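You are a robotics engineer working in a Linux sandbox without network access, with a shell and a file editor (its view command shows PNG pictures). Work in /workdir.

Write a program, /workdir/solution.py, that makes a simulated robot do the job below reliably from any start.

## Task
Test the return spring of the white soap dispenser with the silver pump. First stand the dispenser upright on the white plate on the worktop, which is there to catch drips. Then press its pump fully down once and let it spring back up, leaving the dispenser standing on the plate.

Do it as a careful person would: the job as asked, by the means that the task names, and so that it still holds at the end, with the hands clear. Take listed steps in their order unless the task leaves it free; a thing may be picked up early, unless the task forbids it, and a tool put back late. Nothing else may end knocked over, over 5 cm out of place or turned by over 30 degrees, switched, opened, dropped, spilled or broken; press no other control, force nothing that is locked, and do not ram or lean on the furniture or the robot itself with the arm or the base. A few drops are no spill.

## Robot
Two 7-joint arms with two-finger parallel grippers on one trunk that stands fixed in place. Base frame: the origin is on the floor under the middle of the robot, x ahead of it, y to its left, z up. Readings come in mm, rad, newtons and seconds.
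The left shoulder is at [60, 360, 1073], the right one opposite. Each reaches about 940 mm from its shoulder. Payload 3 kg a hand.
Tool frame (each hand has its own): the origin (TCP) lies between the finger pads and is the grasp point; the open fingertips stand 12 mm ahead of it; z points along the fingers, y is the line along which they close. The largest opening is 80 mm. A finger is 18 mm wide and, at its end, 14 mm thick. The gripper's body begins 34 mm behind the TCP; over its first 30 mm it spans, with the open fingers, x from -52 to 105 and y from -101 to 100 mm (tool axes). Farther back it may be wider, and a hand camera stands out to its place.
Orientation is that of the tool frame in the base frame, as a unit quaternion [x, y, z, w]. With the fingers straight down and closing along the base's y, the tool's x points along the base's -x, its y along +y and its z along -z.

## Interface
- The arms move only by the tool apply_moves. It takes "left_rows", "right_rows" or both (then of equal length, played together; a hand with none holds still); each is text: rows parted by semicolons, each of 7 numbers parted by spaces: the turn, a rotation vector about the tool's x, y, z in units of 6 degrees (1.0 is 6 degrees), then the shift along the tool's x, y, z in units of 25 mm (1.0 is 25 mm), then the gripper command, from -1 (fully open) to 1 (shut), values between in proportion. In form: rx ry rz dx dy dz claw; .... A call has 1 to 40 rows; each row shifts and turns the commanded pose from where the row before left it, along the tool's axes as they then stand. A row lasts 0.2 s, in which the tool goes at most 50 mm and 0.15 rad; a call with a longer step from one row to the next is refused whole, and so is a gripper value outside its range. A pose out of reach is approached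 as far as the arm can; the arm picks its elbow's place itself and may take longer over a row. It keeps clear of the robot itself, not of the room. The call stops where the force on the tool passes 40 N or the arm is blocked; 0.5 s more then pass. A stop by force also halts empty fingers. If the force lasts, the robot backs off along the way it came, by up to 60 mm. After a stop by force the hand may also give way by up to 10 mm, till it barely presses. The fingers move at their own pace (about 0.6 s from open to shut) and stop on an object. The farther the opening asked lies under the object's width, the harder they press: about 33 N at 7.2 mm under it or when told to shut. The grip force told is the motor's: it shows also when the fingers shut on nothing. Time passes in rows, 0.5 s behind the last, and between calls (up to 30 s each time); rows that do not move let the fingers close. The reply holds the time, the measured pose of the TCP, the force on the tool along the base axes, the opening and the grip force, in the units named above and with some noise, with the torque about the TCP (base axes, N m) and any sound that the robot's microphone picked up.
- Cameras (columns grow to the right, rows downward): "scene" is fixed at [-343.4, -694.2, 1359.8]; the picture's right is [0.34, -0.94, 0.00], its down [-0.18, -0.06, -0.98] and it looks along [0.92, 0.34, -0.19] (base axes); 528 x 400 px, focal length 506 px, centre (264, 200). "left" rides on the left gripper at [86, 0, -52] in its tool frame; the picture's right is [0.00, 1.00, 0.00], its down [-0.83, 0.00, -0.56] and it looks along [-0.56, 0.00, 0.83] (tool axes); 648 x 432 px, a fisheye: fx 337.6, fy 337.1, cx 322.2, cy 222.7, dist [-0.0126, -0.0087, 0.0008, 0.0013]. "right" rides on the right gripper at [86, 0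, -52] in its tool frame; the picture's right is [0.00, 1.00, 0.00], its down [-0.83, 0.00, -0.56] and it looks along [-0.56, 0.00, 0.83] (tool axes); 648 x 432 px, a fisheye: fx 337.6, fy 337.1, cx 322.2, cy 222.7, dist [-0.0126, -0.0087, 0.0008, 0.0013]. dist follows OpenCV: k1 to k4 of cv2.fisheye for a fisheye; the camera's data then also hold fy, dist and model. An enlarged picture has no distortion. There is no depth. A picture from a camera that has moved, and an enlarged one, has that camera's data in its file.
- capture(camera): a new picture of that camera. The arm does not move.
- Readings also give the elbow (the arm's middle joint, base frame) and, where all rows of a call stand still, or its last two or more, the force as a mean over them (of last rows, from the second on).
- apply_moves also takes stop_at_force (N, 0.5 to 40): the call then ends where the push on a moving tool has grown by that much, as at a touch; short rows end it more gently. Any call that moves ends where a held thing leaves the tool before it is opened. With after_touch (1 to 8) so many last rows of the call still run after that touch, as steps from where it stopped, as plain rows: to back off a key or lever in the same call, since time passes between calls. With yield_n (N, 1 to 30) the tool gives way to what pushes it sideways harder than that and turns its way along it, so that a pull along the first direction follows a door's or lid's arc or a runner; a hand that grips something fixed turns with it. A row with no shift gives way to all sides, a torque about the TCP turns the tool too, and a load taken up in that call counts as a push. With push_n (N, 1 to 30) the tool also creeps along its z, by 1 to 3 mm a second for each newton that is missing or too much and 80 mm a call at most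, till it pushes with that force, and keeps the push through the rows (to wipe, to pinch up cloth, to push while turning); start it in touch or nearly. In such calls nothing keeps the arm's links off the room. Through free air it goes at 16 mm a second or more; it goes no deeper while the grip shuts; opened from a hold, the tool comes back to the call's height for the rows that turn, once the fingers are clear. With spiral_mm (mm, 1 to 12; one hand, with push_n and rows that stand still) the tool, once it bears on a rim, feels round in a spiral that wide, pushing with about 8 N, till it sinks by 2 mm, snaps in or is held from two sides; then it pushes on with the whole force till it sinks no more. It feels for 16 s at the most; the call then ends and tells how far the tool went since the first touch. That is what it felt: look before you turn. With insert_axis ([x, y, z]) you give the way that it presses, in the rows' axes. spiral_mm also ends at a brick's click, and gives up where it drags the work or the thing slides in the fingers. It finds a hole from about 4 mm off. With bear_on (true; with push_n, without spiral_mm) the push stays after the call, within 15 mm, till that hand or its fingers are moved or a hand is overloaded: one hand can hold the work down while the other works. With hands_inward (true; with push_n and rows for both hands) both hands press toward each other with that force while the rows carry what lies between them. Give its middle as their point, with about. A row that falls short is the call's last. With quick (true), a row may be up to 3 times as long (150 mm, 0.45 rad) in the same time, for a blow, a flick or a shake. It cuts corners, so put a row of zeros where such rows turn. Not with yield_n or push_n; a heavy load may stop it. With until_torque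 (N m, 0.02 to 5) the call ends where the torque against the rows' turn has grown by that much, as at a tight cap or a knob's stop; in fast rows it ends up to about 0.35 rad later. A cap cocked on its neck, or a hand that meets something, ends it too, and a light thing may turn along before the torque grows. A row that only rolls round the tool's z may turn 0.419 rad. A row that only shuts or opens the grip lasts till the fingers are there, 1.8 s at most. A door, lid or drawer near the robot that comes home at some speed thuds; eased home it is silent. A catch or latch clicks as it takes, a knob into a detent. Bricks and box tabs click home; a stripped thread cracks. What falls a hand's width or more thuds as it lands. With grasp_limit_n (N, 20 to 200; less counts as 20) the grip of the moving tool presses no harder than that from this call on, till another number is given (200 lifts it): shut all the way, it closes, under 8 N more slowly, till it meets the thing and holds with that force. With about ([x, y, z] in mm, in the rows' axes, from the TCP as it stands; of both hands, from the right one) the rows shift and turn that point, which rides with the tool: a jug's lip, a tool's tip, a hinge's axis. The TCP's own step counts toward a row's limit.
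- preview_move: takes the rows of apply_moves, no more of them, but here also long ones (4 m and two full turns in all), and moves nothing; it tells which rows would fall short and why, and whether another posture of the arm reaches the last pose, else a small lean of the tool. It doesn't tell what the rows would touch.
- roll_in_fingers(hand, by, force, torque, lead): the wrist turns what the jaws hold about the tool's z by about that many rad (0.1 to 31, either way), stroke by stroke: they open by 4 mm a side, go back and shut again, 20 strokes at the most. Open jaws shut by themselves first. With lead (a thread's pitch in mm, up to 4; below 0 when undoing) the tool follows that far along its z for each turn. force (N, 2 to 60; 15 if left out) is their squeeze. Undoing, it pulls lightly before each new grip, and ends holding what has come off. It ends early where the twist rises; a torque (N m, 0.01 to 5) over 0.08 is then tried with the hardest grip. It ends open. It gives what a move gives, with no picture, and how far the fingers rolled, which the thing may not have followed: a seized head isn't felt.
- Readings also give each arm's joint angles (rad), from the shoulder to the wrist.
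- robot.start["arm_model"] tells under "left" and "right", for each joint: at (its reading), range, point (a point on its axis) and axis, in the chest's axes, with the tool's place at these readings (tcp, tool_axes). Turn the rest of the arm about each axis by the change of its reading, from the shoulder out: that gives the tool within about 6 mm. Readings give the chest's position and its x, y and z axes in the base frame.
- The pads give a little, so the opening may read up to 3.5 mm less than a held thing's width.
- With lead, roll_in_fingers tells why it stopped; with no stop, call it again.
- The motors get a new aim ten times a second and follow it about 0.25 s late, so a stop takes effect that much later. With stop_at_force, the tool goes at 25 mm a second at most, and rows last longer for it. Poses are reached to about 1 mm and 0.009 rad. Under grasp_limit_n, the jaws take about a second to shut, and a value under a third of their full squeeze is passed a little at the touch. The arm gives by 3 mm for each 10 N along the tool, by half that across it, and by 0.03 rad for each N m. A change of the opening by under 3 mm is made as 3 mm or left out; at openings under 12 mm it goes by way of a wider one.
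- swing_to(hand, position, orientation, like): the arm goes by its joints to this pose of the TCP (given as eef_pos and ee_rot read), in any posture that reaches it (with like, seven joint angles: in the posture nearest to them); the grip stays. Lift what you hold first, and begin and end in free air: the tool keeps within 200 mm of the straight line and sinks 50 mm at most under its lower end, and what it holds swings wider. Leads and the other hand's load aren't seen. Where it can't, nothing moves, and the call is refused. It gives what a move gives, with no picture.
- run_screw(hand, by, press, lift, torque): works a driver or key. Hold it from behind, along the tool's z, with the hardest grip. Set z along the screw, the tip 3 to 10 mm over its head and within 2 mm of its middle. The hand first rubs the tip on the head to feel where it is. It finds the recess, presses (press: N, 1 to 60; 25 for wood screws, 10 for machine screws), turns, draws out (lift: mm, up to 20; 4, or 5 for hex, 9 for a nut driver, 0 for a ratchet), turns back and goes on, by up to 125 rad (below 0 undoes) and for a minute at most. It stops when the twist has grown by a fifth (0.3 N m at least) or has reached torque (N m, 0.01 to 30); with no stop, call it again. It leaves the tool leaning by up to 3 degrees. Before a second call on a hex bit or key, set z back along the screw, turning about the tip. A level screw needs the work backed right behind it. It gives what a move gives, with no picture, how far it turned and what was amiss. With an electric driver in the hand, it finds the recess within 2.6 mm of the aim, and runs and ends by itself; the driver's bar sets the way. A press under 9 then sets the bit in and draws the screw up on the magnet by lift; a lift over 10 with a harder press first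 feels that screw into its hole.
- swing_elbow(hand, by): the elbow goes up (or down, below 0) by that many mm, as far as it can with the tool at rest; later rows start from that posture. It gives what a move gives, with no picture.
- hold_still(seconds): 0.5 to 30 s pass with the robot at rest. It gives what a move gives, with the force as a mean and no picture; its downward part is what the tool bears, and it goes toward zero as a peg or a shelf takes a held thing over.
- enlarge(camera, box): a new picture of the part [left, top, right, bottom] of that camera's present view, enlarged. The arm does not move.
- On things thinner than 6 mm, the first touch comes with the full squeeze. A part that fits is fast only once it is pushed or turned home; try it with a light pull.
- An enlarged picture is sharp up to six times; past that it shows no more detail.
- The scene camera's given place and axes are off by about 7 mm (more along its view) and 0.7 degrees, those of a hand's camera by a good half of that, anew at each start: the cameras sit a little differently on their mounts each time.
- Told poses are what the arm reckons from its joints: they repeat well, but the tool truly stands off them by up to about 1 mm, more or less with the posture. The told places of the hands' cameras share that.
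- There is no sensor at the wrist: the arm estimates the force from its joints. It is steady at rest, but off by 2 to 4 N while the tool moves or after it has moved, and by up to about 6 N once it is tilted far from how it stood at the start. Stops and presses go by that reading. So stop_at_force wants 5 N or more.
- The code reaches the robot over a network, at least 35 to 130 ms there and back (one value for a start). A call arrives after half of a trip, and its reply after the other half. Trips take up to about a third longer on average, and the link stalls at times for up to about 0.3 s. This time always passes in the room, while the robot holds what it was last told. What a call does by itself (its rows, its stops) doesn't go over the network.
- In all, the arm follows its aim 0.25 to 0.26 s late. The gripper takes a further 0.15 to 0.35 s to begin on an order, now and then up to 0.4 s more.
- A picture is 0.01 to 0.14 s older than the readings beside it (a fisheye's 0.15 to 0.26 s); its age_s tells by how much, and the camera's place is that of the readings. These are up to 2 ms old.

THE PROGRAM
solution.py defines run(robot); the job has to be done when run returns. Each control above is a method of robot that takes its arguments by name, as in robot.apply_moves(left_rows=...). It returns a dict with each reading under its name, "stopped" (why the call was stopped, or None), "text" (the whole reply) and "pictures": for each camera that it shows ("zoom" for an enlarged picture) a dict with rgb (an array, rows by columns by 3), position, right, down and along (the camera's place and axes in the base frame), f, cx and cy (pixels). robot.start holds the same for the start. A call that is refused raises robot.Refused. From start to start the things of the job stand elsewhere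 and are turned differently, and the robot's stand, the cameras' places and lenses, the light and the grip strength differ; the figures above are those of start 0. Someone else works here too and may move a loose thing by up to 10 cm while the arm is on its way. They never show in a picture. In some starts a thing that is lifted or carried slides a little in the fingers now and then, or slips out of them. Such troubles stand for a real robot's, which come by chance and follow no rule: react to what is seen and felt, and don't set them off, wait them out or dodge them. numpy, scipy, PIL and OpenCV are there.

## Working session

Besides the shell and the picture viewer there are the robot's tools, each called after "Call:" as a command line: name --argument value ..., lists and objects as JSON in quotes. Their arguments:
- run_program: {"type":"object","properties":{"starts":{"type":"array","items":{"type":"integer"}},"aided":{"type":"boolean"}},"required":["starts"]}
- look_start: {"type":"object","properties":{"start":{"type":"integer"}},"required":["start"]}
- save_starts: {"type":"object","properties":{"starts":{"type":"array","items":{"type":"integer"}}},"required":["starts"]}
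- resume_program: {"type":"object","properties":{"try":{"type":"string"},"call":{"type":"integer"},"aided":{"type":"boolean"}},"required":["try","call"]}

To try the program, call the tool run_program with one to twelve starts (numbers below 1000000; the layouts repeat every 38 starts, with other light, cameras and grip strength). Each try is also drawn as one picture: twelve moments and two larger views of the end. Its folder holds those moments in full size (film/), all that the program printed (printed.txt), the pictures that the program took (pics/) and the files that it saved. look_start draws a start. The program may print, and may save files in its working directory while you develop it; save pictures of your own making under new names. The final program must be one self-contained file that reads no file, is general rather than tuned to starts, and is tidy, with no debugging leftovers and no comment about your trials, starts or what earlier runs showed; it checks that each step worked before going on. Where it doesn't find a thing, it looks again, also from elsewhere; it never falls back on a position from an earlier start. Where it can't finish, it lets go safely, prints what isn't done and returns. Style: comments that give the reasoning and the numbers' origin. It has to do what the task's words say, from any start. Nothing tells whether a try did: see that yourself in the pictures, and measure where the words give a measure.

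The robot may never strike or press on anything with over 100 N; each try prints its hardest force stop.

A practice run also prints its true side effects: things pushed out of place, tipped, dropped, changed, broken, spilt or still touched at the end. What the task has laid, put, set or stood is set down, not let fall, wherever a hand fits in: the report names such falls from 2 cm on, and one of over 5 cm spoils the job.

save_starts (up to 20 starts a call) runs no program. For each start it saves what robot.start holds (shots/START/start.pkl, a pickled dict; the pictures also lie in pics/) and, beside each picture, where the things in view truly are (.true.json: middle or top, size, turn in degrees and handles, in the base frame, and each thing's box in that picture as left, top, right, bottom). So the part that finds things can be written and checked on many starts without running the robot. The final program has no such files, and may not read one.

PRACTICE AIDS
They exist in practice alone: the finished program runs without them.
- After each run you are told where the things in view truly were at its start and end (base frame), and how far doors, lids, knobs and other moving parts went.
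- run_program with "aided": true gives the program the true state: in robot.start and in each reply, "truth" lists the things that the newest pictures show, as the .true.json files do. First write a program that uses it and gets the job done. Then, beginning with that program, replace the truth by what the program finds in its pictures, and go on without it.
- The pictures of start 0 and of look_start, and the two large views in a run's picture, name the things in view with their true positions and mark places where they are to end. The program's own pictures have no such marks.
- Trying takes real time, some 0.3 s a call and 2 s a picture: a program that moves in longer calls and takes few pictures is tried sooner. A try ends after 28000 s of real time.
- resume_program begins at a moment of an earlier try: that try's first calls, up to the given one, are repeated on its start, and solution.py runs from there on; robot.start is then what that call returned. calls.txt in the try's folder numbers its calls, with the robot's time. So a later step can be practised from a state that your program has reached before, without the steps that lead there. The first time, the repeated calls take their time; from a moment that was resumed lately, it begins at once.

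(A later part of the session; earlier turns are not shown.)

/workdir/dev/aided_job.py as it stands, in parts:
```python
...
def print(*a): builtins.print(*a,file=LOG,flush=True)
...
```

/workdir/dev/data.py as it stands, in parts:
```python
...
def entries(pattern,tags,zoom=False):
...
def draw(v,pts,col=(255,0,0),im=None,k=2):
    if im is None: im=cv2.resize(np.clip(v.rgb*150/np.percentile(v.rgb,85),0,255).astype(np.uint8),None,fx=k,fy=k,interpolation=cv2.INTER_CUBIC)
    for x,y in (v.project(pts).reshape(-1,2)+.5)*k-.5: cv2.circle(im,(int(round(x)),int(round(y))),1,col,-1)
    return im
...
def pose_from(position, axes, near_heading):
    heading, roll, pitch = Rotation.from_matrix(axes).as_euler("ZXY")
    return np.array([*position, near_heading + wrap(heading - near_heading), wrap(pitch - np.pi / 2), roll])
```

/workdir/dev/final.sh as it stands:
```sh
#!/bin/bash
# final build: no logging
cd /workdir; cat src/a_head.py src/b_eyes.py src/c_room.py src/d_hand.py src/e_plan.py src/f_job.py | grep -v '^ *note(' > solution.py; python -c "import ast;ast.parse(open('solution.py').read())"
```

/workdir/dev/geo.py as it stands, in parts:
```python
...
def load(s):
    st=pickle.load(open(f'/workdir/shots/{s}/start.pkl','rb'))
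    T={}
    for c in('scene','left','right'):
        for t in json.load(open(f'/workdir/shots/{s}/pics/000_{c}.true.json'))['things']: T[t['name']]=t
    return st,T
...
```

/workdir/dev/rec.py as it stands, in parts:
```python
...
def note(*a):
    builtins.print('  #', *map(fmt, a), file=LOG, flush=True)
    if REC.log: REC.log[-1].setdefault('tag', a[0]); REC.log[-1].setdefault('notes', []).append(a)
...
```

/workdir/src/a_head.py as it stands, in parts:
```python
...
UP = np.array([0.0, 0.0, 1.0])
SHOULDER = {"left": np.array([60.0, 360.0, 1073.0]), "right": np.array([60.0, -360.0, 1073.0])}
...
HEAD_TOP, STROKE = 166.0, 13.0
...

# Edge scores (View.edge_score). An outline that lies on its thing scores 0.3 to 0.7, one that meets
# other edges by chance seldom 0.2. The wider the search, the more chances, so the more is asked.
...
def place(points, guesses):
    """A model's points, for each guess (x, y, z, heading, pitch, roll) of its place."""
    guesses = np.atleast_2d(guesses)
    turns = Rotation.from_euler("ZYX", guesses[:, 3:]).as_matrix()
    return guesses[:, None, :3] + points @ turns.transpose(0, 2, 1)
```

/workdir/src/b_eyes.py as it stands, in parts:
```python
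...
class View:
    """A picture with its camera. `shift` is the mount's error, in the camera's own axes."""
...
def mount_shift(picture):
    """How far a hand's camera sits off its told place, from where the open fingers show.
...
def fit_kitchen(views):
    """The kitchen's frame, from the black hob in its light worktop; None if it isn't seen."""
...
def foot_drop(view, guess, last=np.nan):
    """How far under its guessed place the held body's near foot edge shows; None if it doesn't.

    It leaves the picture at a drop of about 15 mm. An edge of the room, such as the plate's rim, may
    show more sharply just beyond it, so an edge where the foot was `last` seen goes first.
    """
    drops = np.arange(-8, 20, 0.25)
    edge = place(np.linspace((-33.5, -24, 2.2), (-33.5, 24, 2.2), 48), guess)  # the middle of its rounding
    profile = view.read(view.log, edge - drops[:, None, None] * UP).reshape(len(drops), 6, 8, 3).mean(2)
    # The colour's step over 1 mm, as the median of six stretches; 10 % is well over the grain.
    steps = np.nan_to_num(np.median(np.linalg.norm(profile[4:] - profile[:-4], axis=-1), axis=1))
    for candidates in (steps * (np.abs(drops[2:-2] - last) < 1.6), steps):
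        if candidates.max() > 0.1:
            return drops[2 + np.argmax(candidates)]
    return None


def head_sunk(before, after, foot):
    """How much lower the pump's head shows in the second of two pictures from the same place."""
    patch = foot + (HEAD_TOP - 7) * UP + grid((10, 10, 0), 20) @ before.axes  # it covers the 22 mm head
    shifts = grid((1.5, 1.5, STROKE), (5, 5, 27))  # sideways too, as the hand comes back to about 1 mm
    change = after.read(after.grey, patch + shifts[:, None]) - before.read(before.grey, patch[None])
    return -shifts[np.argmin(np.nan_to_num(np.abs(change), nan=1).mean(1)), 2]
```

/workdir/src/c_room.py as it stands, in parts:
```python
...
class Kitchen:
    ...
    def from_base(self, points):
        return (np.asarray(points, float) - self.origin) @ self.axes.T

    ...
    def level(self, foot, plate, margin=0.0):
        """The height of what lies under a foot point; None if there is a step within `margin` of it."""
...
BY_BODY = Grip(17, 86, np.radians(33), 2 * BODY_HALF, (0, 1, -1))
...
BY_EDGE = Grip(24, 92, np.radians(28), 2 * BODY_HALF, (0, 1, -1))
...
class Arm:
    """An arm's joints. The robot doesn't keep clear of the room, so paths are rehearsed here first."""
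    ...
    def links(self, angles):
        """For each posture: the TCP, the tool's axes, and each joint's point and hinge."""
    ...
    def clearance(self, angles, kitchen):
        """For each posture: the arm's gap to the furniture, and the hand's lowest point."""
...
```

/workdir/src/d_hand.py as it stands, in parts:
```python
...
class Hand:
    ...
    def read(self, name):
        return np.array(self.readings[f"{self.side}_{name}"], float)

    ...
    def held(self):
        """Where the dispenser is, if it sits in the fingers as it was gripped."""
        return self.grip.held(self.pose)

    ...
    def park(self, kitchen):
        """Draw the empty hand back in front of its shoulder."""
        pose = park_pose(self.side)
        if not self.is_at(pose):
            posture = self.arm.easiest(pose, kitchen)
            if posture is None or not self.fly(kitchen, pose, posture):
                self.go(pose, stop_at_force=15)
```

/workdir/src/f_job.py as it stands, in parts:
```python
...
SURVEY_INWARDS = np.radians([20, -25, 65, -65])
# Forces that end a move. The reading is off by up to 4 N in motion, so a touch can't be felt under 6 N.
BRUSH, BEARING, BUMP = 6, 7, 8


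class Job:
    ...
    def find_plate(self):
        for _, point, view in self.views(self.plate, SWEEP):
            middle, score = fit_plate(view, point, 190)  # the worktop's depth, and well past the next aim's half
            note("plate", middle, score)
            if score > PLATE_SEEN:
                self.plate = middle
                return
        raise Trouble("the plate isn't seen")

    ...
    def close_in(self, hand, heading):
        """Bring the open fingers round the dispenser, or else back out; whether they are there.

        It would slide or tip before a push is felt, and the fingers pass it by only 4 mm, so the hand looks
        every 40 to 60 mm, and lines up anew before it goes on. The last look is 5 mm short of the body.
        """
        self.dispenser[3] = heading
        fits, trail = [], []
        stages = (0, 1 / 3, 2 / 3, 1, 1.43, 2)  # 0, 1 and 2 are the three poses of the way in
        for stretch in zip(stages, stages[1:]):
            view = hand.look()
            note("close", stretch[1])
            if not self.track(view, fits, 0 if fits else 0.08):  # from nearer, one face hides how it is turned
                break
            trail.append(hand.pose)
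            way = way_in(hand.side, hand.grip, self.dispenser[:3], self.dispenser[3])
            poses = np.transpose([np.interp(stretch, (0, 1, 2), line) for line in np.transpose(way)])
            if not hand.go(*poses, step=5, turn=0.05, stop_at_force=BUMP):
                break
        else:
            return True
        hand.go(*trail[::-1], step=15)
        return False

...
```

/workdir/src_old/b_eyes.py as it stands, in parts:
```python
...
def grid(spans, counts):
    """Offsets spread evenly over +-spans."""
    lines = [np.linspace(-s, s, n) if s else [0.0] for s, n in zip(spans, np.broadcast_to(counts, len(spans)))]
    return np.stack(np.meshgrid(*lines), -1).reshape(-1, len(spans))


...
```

```bash
cd /workdir && grep -h -B3 -A2 REFUSED runs/023_start117/log.txt | cut -c1-250; echo; grep -B12 -A12 "aside 13" runs/023_start119/log.txt | cut -c1-170; grep -h -B2 -A2 "blocked" runs/015_start78/log.txt runs/016_start43/log.txt | cut -c1-190; cat > /tmp/m.py <<'E'
exec(open('/workdir/dev/data.py').read())
E=[e for e in entries('023_start119',('haul','gripped'))]
i=[k for k,e in enumerate(E) if e['tag']=='gripped'][1]
ims=[]
for e in (E[i],E[i+12],E[i+13],E[i+14]):
    r=e['read']; c=e['side']; g=BY_BODY.held(pose_from(np.array(r[c+'_eef_pos']),Rotation.from_quat(r[c+'_ee_rot']).as_matrix(),0))
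    edge=place(np.linspace((-33.5,-24,2.2),(-33.5,24,2.2),8),g)[0]; print(e['n'],e['notes'][0],(e['D']-g)[:3])
    ims.append(draw(e['view'],np.vstack([edge,edge-10*UP]),k=1.2)[::-1,::-1][260:])
cv2.imwrite('/workdir/pics/z.png',np.vstack([np.hstack(ims[:2]),np.hstack(ims[2:])])[...,::-1])
E
OMP_NUM_THREADS=1 python /tmp/m.py
```

```text
1 swing 4.2 r [325.6, -407.1, 1269.8] F [2.3, 0.9, 0.5] gap 79.9 | D [795.0, 2.0, 974.0] 153.0 0 P [288.0, 716.0] pump -0.0  
2 swing_to REFUSED it found no way there; nothing moved
3 swing 6.4 l [252.5, 514.4, 1180.0] F [1.0, 0.1, 0.3] gap 79.9 | D [795.0, 2.0, 974.0] 153.0 0 P [288.0, 716.0] pump -0.0  
4 swing 8.5 l [157.7, 633.3, 1229.8] F [0.3, 0.7, 0.8] gap 79.9 | D [795.0, 2.0, 974.0] 153.0 0 P [288.0, 716.0] pump -0.0  

130 apply 239.2 l [337.4, 585.4, 1015.7] F [-0.9, 0.0, -4.5] gap 72.0 | D [326.0, 600.0, 993.0] 126.0 0 P [166.0, 701.0] pump -0.0  
131 captu 239.2 l [337.4, 585.4, 1015.7] F [-0.9, 0.0, -4.5] gap 72.0 | D [326.0, 600.0, 993.0] 126.0 0 P [166.0, 701.0] pump -0.0  
  # haul 0 True -2.00 -2.75
132 apply 241.8 l [305.1, 605.7, 1028.3] F [-1.1, -1.0, -5.9] gap 72.0 | D [293.0, 620.0, 1006.0] 128.0 1 P [166.0, 701.0] pump -0.0  
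133 captu 241.8 l [305.1, 605.7, 1028.3] F [-1.1, -1.0, -5.9] gap 72.0 | D [293.0, 620.0, 1006.0] 128.0 1 P [166.0, 701.0] pump -0.0  
  # haul 0 True -2.75 -2.75
134 apply 244.5 l [273.6, 626.3, 1026.8] F [-0.2, -0.9, -3.2] gap 72.0 | D [261.0, 640.0, 1004.0] 130.0 0 P [166.0, 701.0] pump -0.0  
135 captu 244.5 l [273.6, 626.3, 1026.8] F [-0.2, -0.9, -3.2] gap 72.0 | D [262.0, 640.0, 1004.0] 130.0 0 P [166.0, 701.0] pump -0.0  
  # haul 0 True -2.75 -2.75
136 apply 247.1 l [240.6, 646.4, 1026.4] F [-1.2, -0.2, -4.8] gap 72.0 | D [227.0, 659.0, 1003.0] 133.0 0 P [166.0, 701.0] pump -0.0  
137 captu 247.1 l [240.6, 646.4, 1026.4] F [-1.2, -0.2, -4.8] gap 72.0 | D [227.0, 659.0, 1003.0] 133.0 0 P [166.0, 701.0] pump -0.0  
  # haul 0 True 9.50 -2.75
  # aside 13 12.25
138 apply 248.4 l [240.0, 647.0, 1031.5] F [-0.6, -1.5, -5.2] gap 72.0 | D [227.0, 660.0, 1008.0] 133.0 0 P [166.0, 701.0] pump -0.0  
139 apply 250.4 l [273.8, 625.7, 1030.5] F [-2.5, -1.1, -3.5] gap 72.0 | D [261.0, 639.0, 1008.0] 130.0 0 P [166.0, 701.0] pump -0.0  
140 apply 251.5 l [273.5, 626.3, 1031.8] F [-2.5, -0.6, -4.1] gap 72.0 | D [261.0, 640.0, 1009.0] 130.0 0 P [166.0, 701.0] pump -0.0  
141 apply 253.5 l [304.7, 605.5, 1031.8] F [-1.6, -0.5, -5.6] gap 72.0 | D [293.0, 619.0, 1009.0] 129.0 0 P [166.0, 701.0] pump -0.0  
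142 preview every row is in reach
143 apply 256.9 l [305.1, 606.1, 996.8] F [-2.1, -0.8, -3.1] gap 72.0 | D [293.0, 620.0, 974.0] 129.0 0 P [166.0, 701.0] pump -0.0 stopped in row 14 (left hand): the forc
  # down -11.50 True
144 apply 258.9 l [305.3, 605.9, 996.8] F [-0.5, -0.5, 0.6] gap 80.1 | D [294.0, 620.0, 974.0] 129.0 0 P [166.0, 701.0] pump -0.0  
145 apply 261.5 l [341.4, 558.8, 1035.2] F [-0.8, 0.3, -0.2] gap 80.1 | D [294.0, 620.0, 974.0] 129.0 0 P [166.0, 701.0] pump -0.0  
146 apply 263.6 l [348.1, 552.2, 1128.7] F [-1.7, -1.6, -0.1] gap 80.1 | D [294.0, 620.0, 974.0] 129.0 0 P [166.0, 701.0] pump -0.0  
147 swing 266.2 l [656.5, 590.4, 1292.5] F [-0.1, 0.8, 1.2] gap 80.1 | D [294.0, 620.0, 974.0] 129.0 0 P [166.0, 701.0] pump -0.0  
148 swing 269.4 l [421.0, 480.6, 1235.4] F [-0.2, -0.3, 0.7] gap 80.1 | D [294.0, 620.0, 974.0] 129.0 0 P [166.0, 701.0] pump -0.0  
84 apply 121.7 l [236.7, 694.0, 1132.2] F [-2.9, 0.7, -1.6] gap 79.9 | D [206.0, 772.0, 981.0] -159.0 0 P [206.0, 774.0] pump -0.0  
85 swing 124.9 l [554.5, 436.6, 1504.8] F [-2.5, -0.6, -0.3] gap 79.9 | D [206.0, 772.0, 981.0] -159.0 0 P [206.0, 774.0] pump -0.0  
86 swing 128.6 l [608.9, 309.2, 1448.2] F [-0.5, 4.2, -2.2] gap 79.9 | D [206.0, 772.0, 981.0] -159.0 0 P [206.0, 774.0] pump -0.0 stopped (left hand): the arm was blocked; the commanded pos
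87 swing 132.1 l [591.6, 570.6, 1151.5] F [0.7, 0.8, -1.3] gap 79.9 | D [206.0, 772.0, 981.0] -159.0 0 P [206.0, 774.0] pump -0.0  
88 swing 134.0 l [532.2, 401.9, 1213.8] F [-2.0, 3.0, -2.5] gap 79.9 | D [206.0, 772.0, 981.0] -159.0 0 P [206.0, 774.0] pump -0.0  
--
180 apply 284.7 l [227.3, 639.2, 1134.4] F [0.7, -0.7, -0.8] gap 80.0 | D [164.0, 699.0, 981.0] -133.0 0 P [166.0, 701.0] pump -0.0  
181 swing 287.0 l [651.4, 434.7, 1237.5] F [0.1, -0.5, -0.2] gap 80.0 | D [164.0, 699.0, 981.0] -133.0 0 P [166.0, 701.0] pump -0.0  
182 swing 290.1 l [532.8, 560.5, 1237.6] F [-0.1, -0.8, -0.2] gap 80.0 | D [164.0, 699.0, 981.0] -133.0 0 P [166.0, 701.0] pump -0.0 stopped (left hand): the arm was blocked; the commanded p
183 swing 292.0 l [325.8, 467.8, 1198.8] F [1.1, -1.5, -1.1] gap 80.0 | D [164.0, 699.0, 981.0] -133.0 0 P [166.0, 701.0] pump -0.0  
184 swing 294.8 l [207.5, 609.5, 1230.0] F [-0.3, 0.1, -0.5] gap 80.0 | D [164.0, 699.0, 981.0] -133.0 0 P [166.0, 701.0] pump -0.0  
109 ('gripped', np.float64(-2.75)) [-1.2   1.9   0.17]
133 ('haul', 0, True, np.float64(-2.75), np.float64(-2.75)) [-1.06  0.9  -0.37]
135 ('haul', 0, True, np.float64(-2.75), np.float64(-2.75)) [-0.9   0.71 -0.77]
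137 ('haul', 0, True, np.float64(9.5), np.float64(-2.75)) [-2.31  0.39 -1.33]
```

View /workdir/pics/z.png

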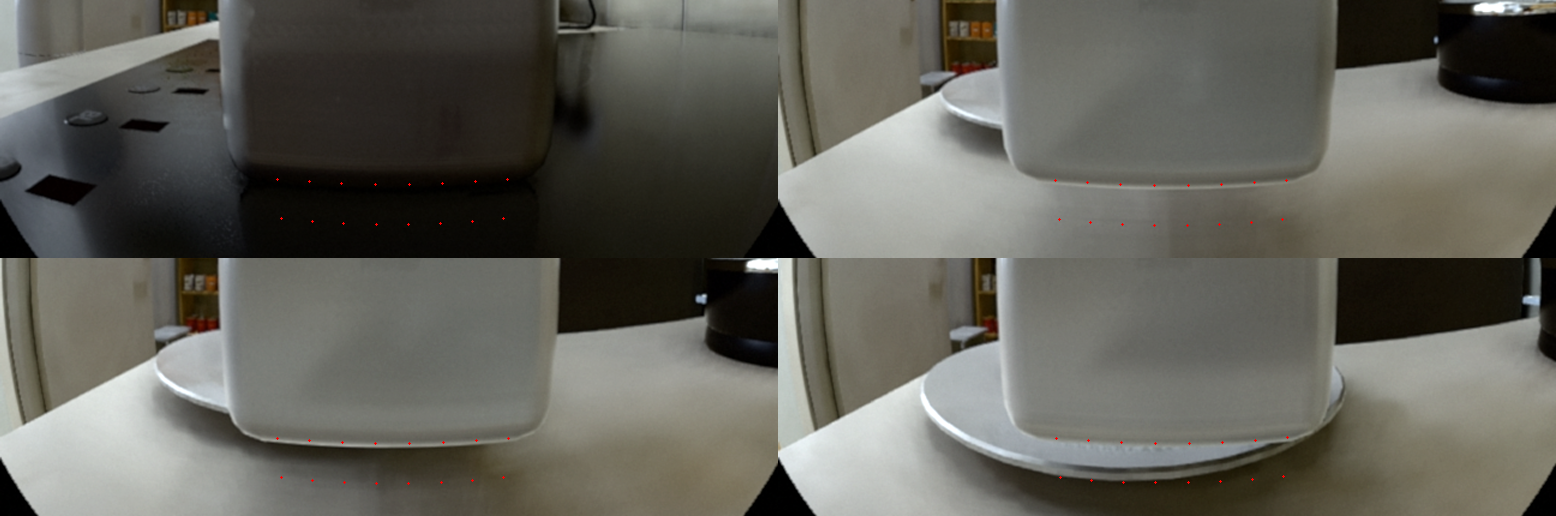

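```bash
cd /workdir && cat > /tmp/m.py <<'E'
exec(open('/workdir/dev/data.py').read())
R=[]
for e in entries('0[12]*',('haul','gripped')):
    if e['name']<'015': continue
    r=e['read']; c=e['side']
    if abs(r[c+'_finger_gap']-72)>5: continue
    pose=pose_from(np.array(r[c+'_eef_pos']),Rotation.from_quat(r[c+'_ee_rot']).as_matrix(),0)
    grip=BY_BODY if np.degrees(pose[4])>30.5 else BY_EDGE
    g=grip.held(pose); view=e['view']
    drops = np.arange(-8, 20, 0.25)
    edge = place(np.linspace((-33.5, -24, 2.2), (-33.5, 24, 2.2), 48), g)
    profile = view.read(view.log, edge - drops[:, None, None] * UP).reshape(len(drops), 6, 8, 3).mean(2)
    steps = np.nan_to_num(np.median(np.linalg.norm(profile[4:] - profile[:-4], axis=-1), axis=1))
    R.append((e['name'],e['n'],e['tag'],steps,g[2]-e['D'][2]))
pickle.dump(R,open('/tmp/foot.pkl','wb'))
E
OMP_NUM_THREADS=1 python /tmp/m.py; cat > /tmp/n.py <<'E'
import pickle,numpy as np
R=pickle.load(open('/tmp/foot.pkl','rb')); drops=np.arange(-8,20,.25)[2:-2]
def fd(steps,win):
    for c in (steps*win,steps):
        if c.max()>.1: return drops[np.argmax(c)]
V={'old':lambda l:np.abs(drops-l)<1.6,'both':lambda l:(np.abs(drops-l)<1.6)|(np.abs(drops)<1.6),'span':lambda l:(drops>min(l,0)-1.6)&(drops<max(l,0)+1.6),'3':lambda l:np.abs(drops-l)<3.1,'up4':lambda l:(drops>l-1.6)&(drops<l+4.1)}
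for k,w in V.items():
    fa=[];mi=[];n=0;ns=0;small=[]
    for name,i,tag,st,t in R:
        if tag=='gripped': base=fd(st,0*drops); t0=t; continue
        d=fd(st,w(base)); s=20 if d is None else max(d-base,0); n+=1; ns+=t-t0>8
        if s>8 and t-t0<5: fa.append((name,i,s))
        elif s<8 and t-t0>9: mi.append((name,i,s,round(t-t0,1)))
        elif s<8: small.append(s-max(t-t0,0))
    print(k,n,ns,'false',fa,'missed',mi,np.percentile(small,[1,50,99,100]).round(1))
print(sorted(fd(st,0*drops) for _,_,tag,st,_ in R if tag=='gripped'))
E
python /tmp/n.py | sed 's/np.float64//g'
```

```text
old 1280 20 false [('023_start119', 137, (12.25))] missed [] [-1.   0.   1.2  1.5]
both 1280 20 false [] missed [] [-1.   0.   1.7  3.5]
span 1280 20 false [] missed [] [-1.   0.   1.7  3.5]
3 1280 20 false [] missed [] [-1.   0.   1.5  3. ]
up4 1280 20 false [] missed [] [-1.   0.   1.8  3.5]
[(-2.75), (-0.75), (-0.5), (-0.5), (-0.5), (-0.25), (-0.25), (-0.25), (-0.25), (-0.25), (0.0), (0.0), (0.0), (0.0), (0.0), (0.0), (0.0), (0.0), (0.0), (0.25), (0.25), (0.25), (0.25), (0.25), (0.25), (0.25), (0.25), (0.25), (0.25), (0.25), (0.25), (0.25), (0.25), (0.25), (0.25), (0.25), (0.5), (0.5), (0.5), (0.5), (0.5), (0.5), (0.5), (0.5), (0.5), (0.5), (0.5), (0.5), (0.5), (0.5), (0.5), (0.75), (0.75), (0.75), (0.75), (0.75), (0.75), (1.0), (1.0), (1.0), (1.0), (1.0), (1.0), (1.0), (1.0), (1.0), (1.0), (1.0), (1.25), (1.25), (1.25), (1.25), (1.25), (1.25), (1.25), (1.25), (1.25), (1.25), (1.5), (1.5), (1.5), (1.5), (1.5), (1.75), (1.75), (1.75), (1.75), (1.75), (1.75), (1.75), (2.0), (2.25), (2.25), (2.25), (2.5), (3.5), (3.5), (3.75), (4.0)]
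```

```bash
cd /workdir && python - <<'E'
s=open('src/b_eyes.py').read()
old="np.abs(drops[2:-2] - last) < 1.6"
assert old in s; s=s.replace(old,"np.abs(drops[2:-2] - last) < 3.1")
s=s.replace("""    show more sharply just beyond it, so an edge where the foot was `last` seen goes first.""","""    show more sharply just beyond it, so an edge within 3 mm of where the foot was `last` seen goes first.""")
old="""    shifts = grid((1.5, 1.5, STROKE), (5, 5, 27))  # sideways too, as the hand comes back to about 1 mm
"""
assert old in s
s=s.replace(old,"""    # Sideways too, as the hand comes back to about 1 mm; the picture's right is level.
    shifts = grid((2, STROKE), (9, 27)) @ np.array([before.axes[0], UP])
""")
open('src/b_eyes.py','w').write(s)
E
cat > /tmp/m.py <<'E'
exec(open('/workdir/dev/data.py').read())
L=[]
for e in entries('02[13]*',('prepress','sunk')):
    L.append(e)
    if e['tag']=='sunk':
        g=L[-2]['notes'][1][1]
        print(e['name'],e['notes'][0][1],head_sunk(L[-3]['view'],e['view'],g[:3]),(e['D']-L[-3]['D'])[:2],(e['view'].position-L[-3]['view'].position).round(1))
E
OMP_NUM_THREADS=1 python /tmp/m.py; grep -h "blocked" runs/015_start78/log.txt runs/016_start43/log.txt | cut -c130-; python - <<'E' > solution.py
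import pickle
src=''.join(open(f'/workdir/src/{f}.py').read() for f in('a_head','b_eyes','c_room'))
print('\n'.join(l for l in src.split('\n') if not l.strip().startswith('note(')))
print('''
def run(robot):
    s=robot.start; print(s["left_joint angles"],s["left_elbow"],s["left_eef_pos"],s["right_eef_pos"],s["right_elbow"],s["left_contact_force"],s["left_wrist_torque"],s["stopped"])
''')
E
```

```text
021_start114 -0.0 -0.0 [0. 0.] [0.3 0.2 0.1]
021_start115 -1.0 -0.0001 [0. 0.] [ 1.2 -0.7  0.5]
021_start116 1.0 0.0036 [0. 0.] [-0.1 -0.3  0.3]
021_start127 1.0 -0.00025 [0. 0.] [-0.5 -0.8 -0.7]
021_start132 1.0 -1.0039 [0. 0.] [-1.3  1.   1.5]
021_start136 1.0 -0.0 [ 0. -1.] [ 0.5 -0.2 -1.9]
023_start116 -0.0 -1.0006 [0. 0.] [-0.5  0.2  0. ]
023_start117 -1.0 -0.0004 [0. 0.] [-0.7  1.1 -0.2]
023_start119 -1.0 -0.9982 [0. 0.] [-0.6 -0.1  0.2]
023_start154 -1.0 0.0004 [0. 0.] [ 0.5 -1.   0.4]
023_start163 2.0 -1.0 [0. 0.] [-0.2 -0.5 -0.2]
023_start172 1.0 -0.0 [0. 0.] [ 0.9 -0.3 -0.6]
023_start177 2.0 -0.0012 [0. 0.] [0.  0.3 2.7]
023_start192 4.0 1.0 [0. 0.] [ 0.6 -0.6 -0.4]
0 stopped (left hand): the arm was blocked; the commanded pose is now the measured one 
0.0 stopped (left hand): the arm was blocked; the commanded pose is now the measured one 
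```

Call:
resume_program --try "015_start78" --call 86 --aided true

```text
start 78: the program ran to its end; ended at 129 s after 0 calls; force stops 0; side effects: none; picture: runs/024_start78/film.png
truly, at the start (base frame, mm): soap dispenser middle [767.0, 47.0, 974.0], turned 73.0 degrees; side plate middle [206.0, 774.0, 919.0], turned 45.0 degrees; soap pump middle [779.0, 44.0, 1067.0], slid to -0.0 (shut 0.0, open 13.0); front left ring key middle [465.0, 468.0, 916.0], slid to -0.0 (shut 0.0, open 2.0); front right ring key middle [501.0, 433.0, 916.0], slid to -0.0 (shut 0.0, open 2.0); back left ring key middle [536.0, 397.0, 916.0], slid to -0.0 (shut 0.0, open 2.0)
truly, at the end (base frame, mm): soap dispenser middle [206.0, 772.0, 981.0], turned -159.0 degrees; side plate middle [206.0, 774.0, 919.0], turned 45.0 degrees; soap pump middle [201.0, 783.0, 1074.0], slid to -0.0 (shut 0.0, open 13.0)
truly, parts that move: soap pump slides from 0 (shut) to 13 (open) mm: -0 at the start, -0 to -0 on the way, -0 at the end; front left ring key slides from 0 (shut) to 2 (open) mm: -0 at the start, -0 to -0 on the way, -0 at the end; front right ring key slides from 0 (shut) to 2 (open) mm: -0 at the start, -0 to -0 on the way, -0 at the end; back left ring key slides from 0 (shut) to 2 (open) mm: -0 at the start, -0 to -0 on the way, -0 at the end; kettle lid turns from 0 (shut) to 80 (open) degrees: -0 at the start, -0 to -0 on the way, -0 at the end; back right ring key slides from 0 (shut) to 2 (open) mm: -0 at the start, -0 to -0 on the way, -0 at the end; hob minus key slides from 0 (shut) to 2 (open) mm: -0 at the start, -0 to -0 on the way, -0 at the end; hob plus key slides from 0 (shut) to 2 (open) mm: -0 at the start, -0 to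 -0 on the way, -0 at the end
[1.663, 0.042, -1.979, 1.438, 1.196, 1.756, 0.314] [136.8, 372.1, 1390.1] [608.8, 309.2, 1448.2] [327.6, -406.8, 1268.3] [-124.0, -329.8, 1340.9] [-0.5, 4.2, -2.2] [-0.18, -0.05, 0.14] stopped (left hand): the arm was blocked; the commanded pose is now the measured one
```

```bash
cd /workdir && cat > /tmp/m.py <<'E'
exec(open('/workdir/dev/data.py').read())
L=pickle.load(open('/workdir/runs/015_start78/log.pkl','rb')); st=L[0]['read']; A=Arm('left',st)
K=fit_kitchen([View(L[0]['pictures'][s],mount_shift(L[0]['pictures'][s])) for s in SHOULDER])
q=np.array([[1.663, 0.042, -1.979, 1.438, 1.196, 1.756, 0.314]])
tcp,ax,pts,_=A.links(q); print(A.clearance(q,K)); print(K.from_base(tcp),K.from_base(pts[0]).round(),ax[0][:,2])
E
python /tmp/m.py; ls runs/015_start78 runs/015_start78/film; sed -n 83,90p runs/015_start78/calls.txt
```

```text
(array([33.94]), array([1374.88]))
[[  19.21  -85.89 1448.56]] [[-332.  337. 1073.]
 [-332.  337. 1073.]
 [-342.  329. 1389.]
 [-269.  292. 1390.]
 [  57.  121. 1529.]
 [  57.  121. 1529.]
 [  71.  -11. 1490.]] [ 0.16 -0.89 -0.42]
runs/015_start78:
calls.txt
film
film.png
log.pkl
log.txt
pics
printed.txt
solution.py

runs/015_start78/film:
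00_0s.png
01_22s.png
02_34s.png
03_51s.png
04_61s.png
05_78s.png
06_88s.png
07_104s.png
08_120s.png
09_146s.png
10_163s.png
11_193s.png
83 119.6 s apply_moves
84 121.7 s apply_moves
85 124.9 s swing_to
86 128.6 s swing_to
87 132.1 s swing_to
88 134.0 s swing_to
89 138.9 s swing_to
90 139.0 s capture
```

View /workdir/runs/024_start78/film.png

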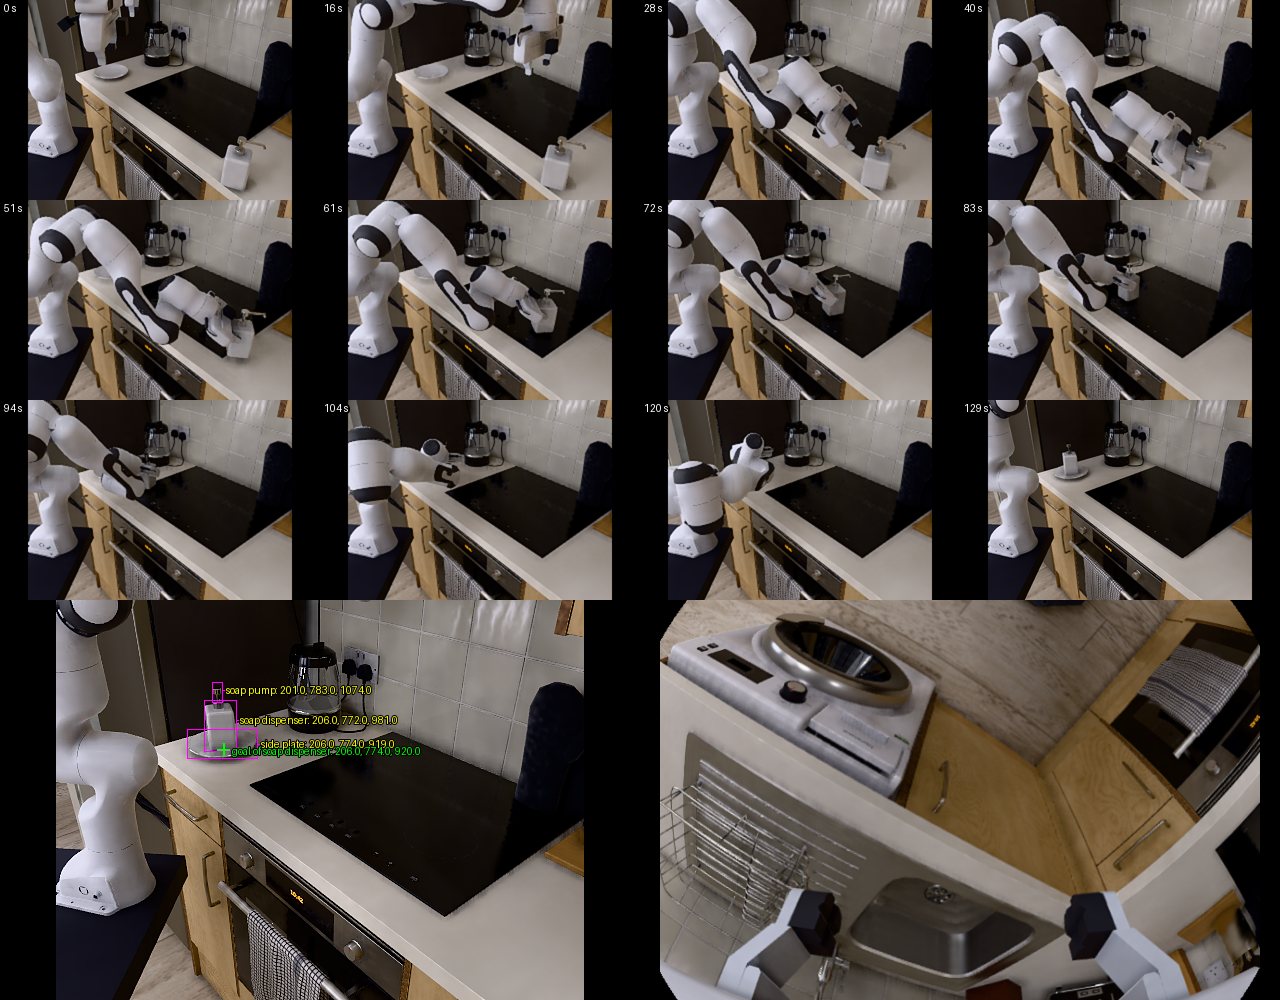

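```bash
cd /workdir && python - <<'E'
def edit(f,*pairs):
    s=open(f).read()
    for old,new in pairs:
        assert old in s,(f,old); s=s.replace(old,new)
    open(f,'w').write(s)
edit('src/f_job.py',
("""# Forces that end a move. The reading is off by up to 4 N in motion, so a touch can't be felt under 6 N.
BRUSH, BEARING, BUMP = 6, 7, 8
""",""),
("stop_at_force=15","stop_at_force=GROPING"),
("# the worktop's depth, and well past the next aim's half","# out to the worktop's edge, and into the next aim's"),
("every 40 to 60 mm","every 30 to 50 mm"))
edit('src/d_hand.py',("stop_at_force=15","stop_at_force=GROPING"))
edit('src/a_head.py',("""# Edge scores (View""","""# Forces that end a move. The reading is off by up to 4 N in motion, so a touch can't be felt under 6 N;
# on a way that isn't rehearsed, where the hand may also tilt far, it takes more than twice that.
BRUSH, BEARING, BUMP, GROPING = 6, 7, 8, 15

# Edge scores (View"""))
E
dev/final.sh; awk 'length>120{print FILENAME": "FNR": "length}' solution.py; grep -n "note\|truth\|pickle\|open(" solution.py; python - <<'E'
import ast,builtins
src=open('/workdir/solution.py').read(); t=ast.parse(src)
names=[n.id for n in ast.walk(t) if isinstance(n,ast.Name) and isinstance(n.ctx,ast.Load)]+[n.attr for n in ast.walk(t) if isinstance(n,ast.Attribute)]
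defs=[n.name for n in ast.walk(t) if isinstance(n,(ast.FunctionDef,ast.ClassDef))]+[n.id for n in ast.walk(t) if isinstance(n,ast.Name) and isinstance(n.ctx,ast.Store)]
args=[a.arg for n in ast.walk(t) if isinstance(n,ast.arguments) for a in n.args+n.kwonlyargs+[x for x in (n.vararg,n.kwarg) if x]]
print('unused',sorted(set(defs)-set(names)))
print('undefined',sorted({n.id for n in ast.walk(t) if isinstance(n,ast.Name)}-set(defs)-set(args)-set(dir(builtins))))
E
cp solution.py /tmp/final_v1.py
```

```text
unused ['_', '__init__', 'run']
undefined ['Rotation', 'cached_property', 'chain', 'cv2', 'dataclass', 'np', 'product', 'why']
```

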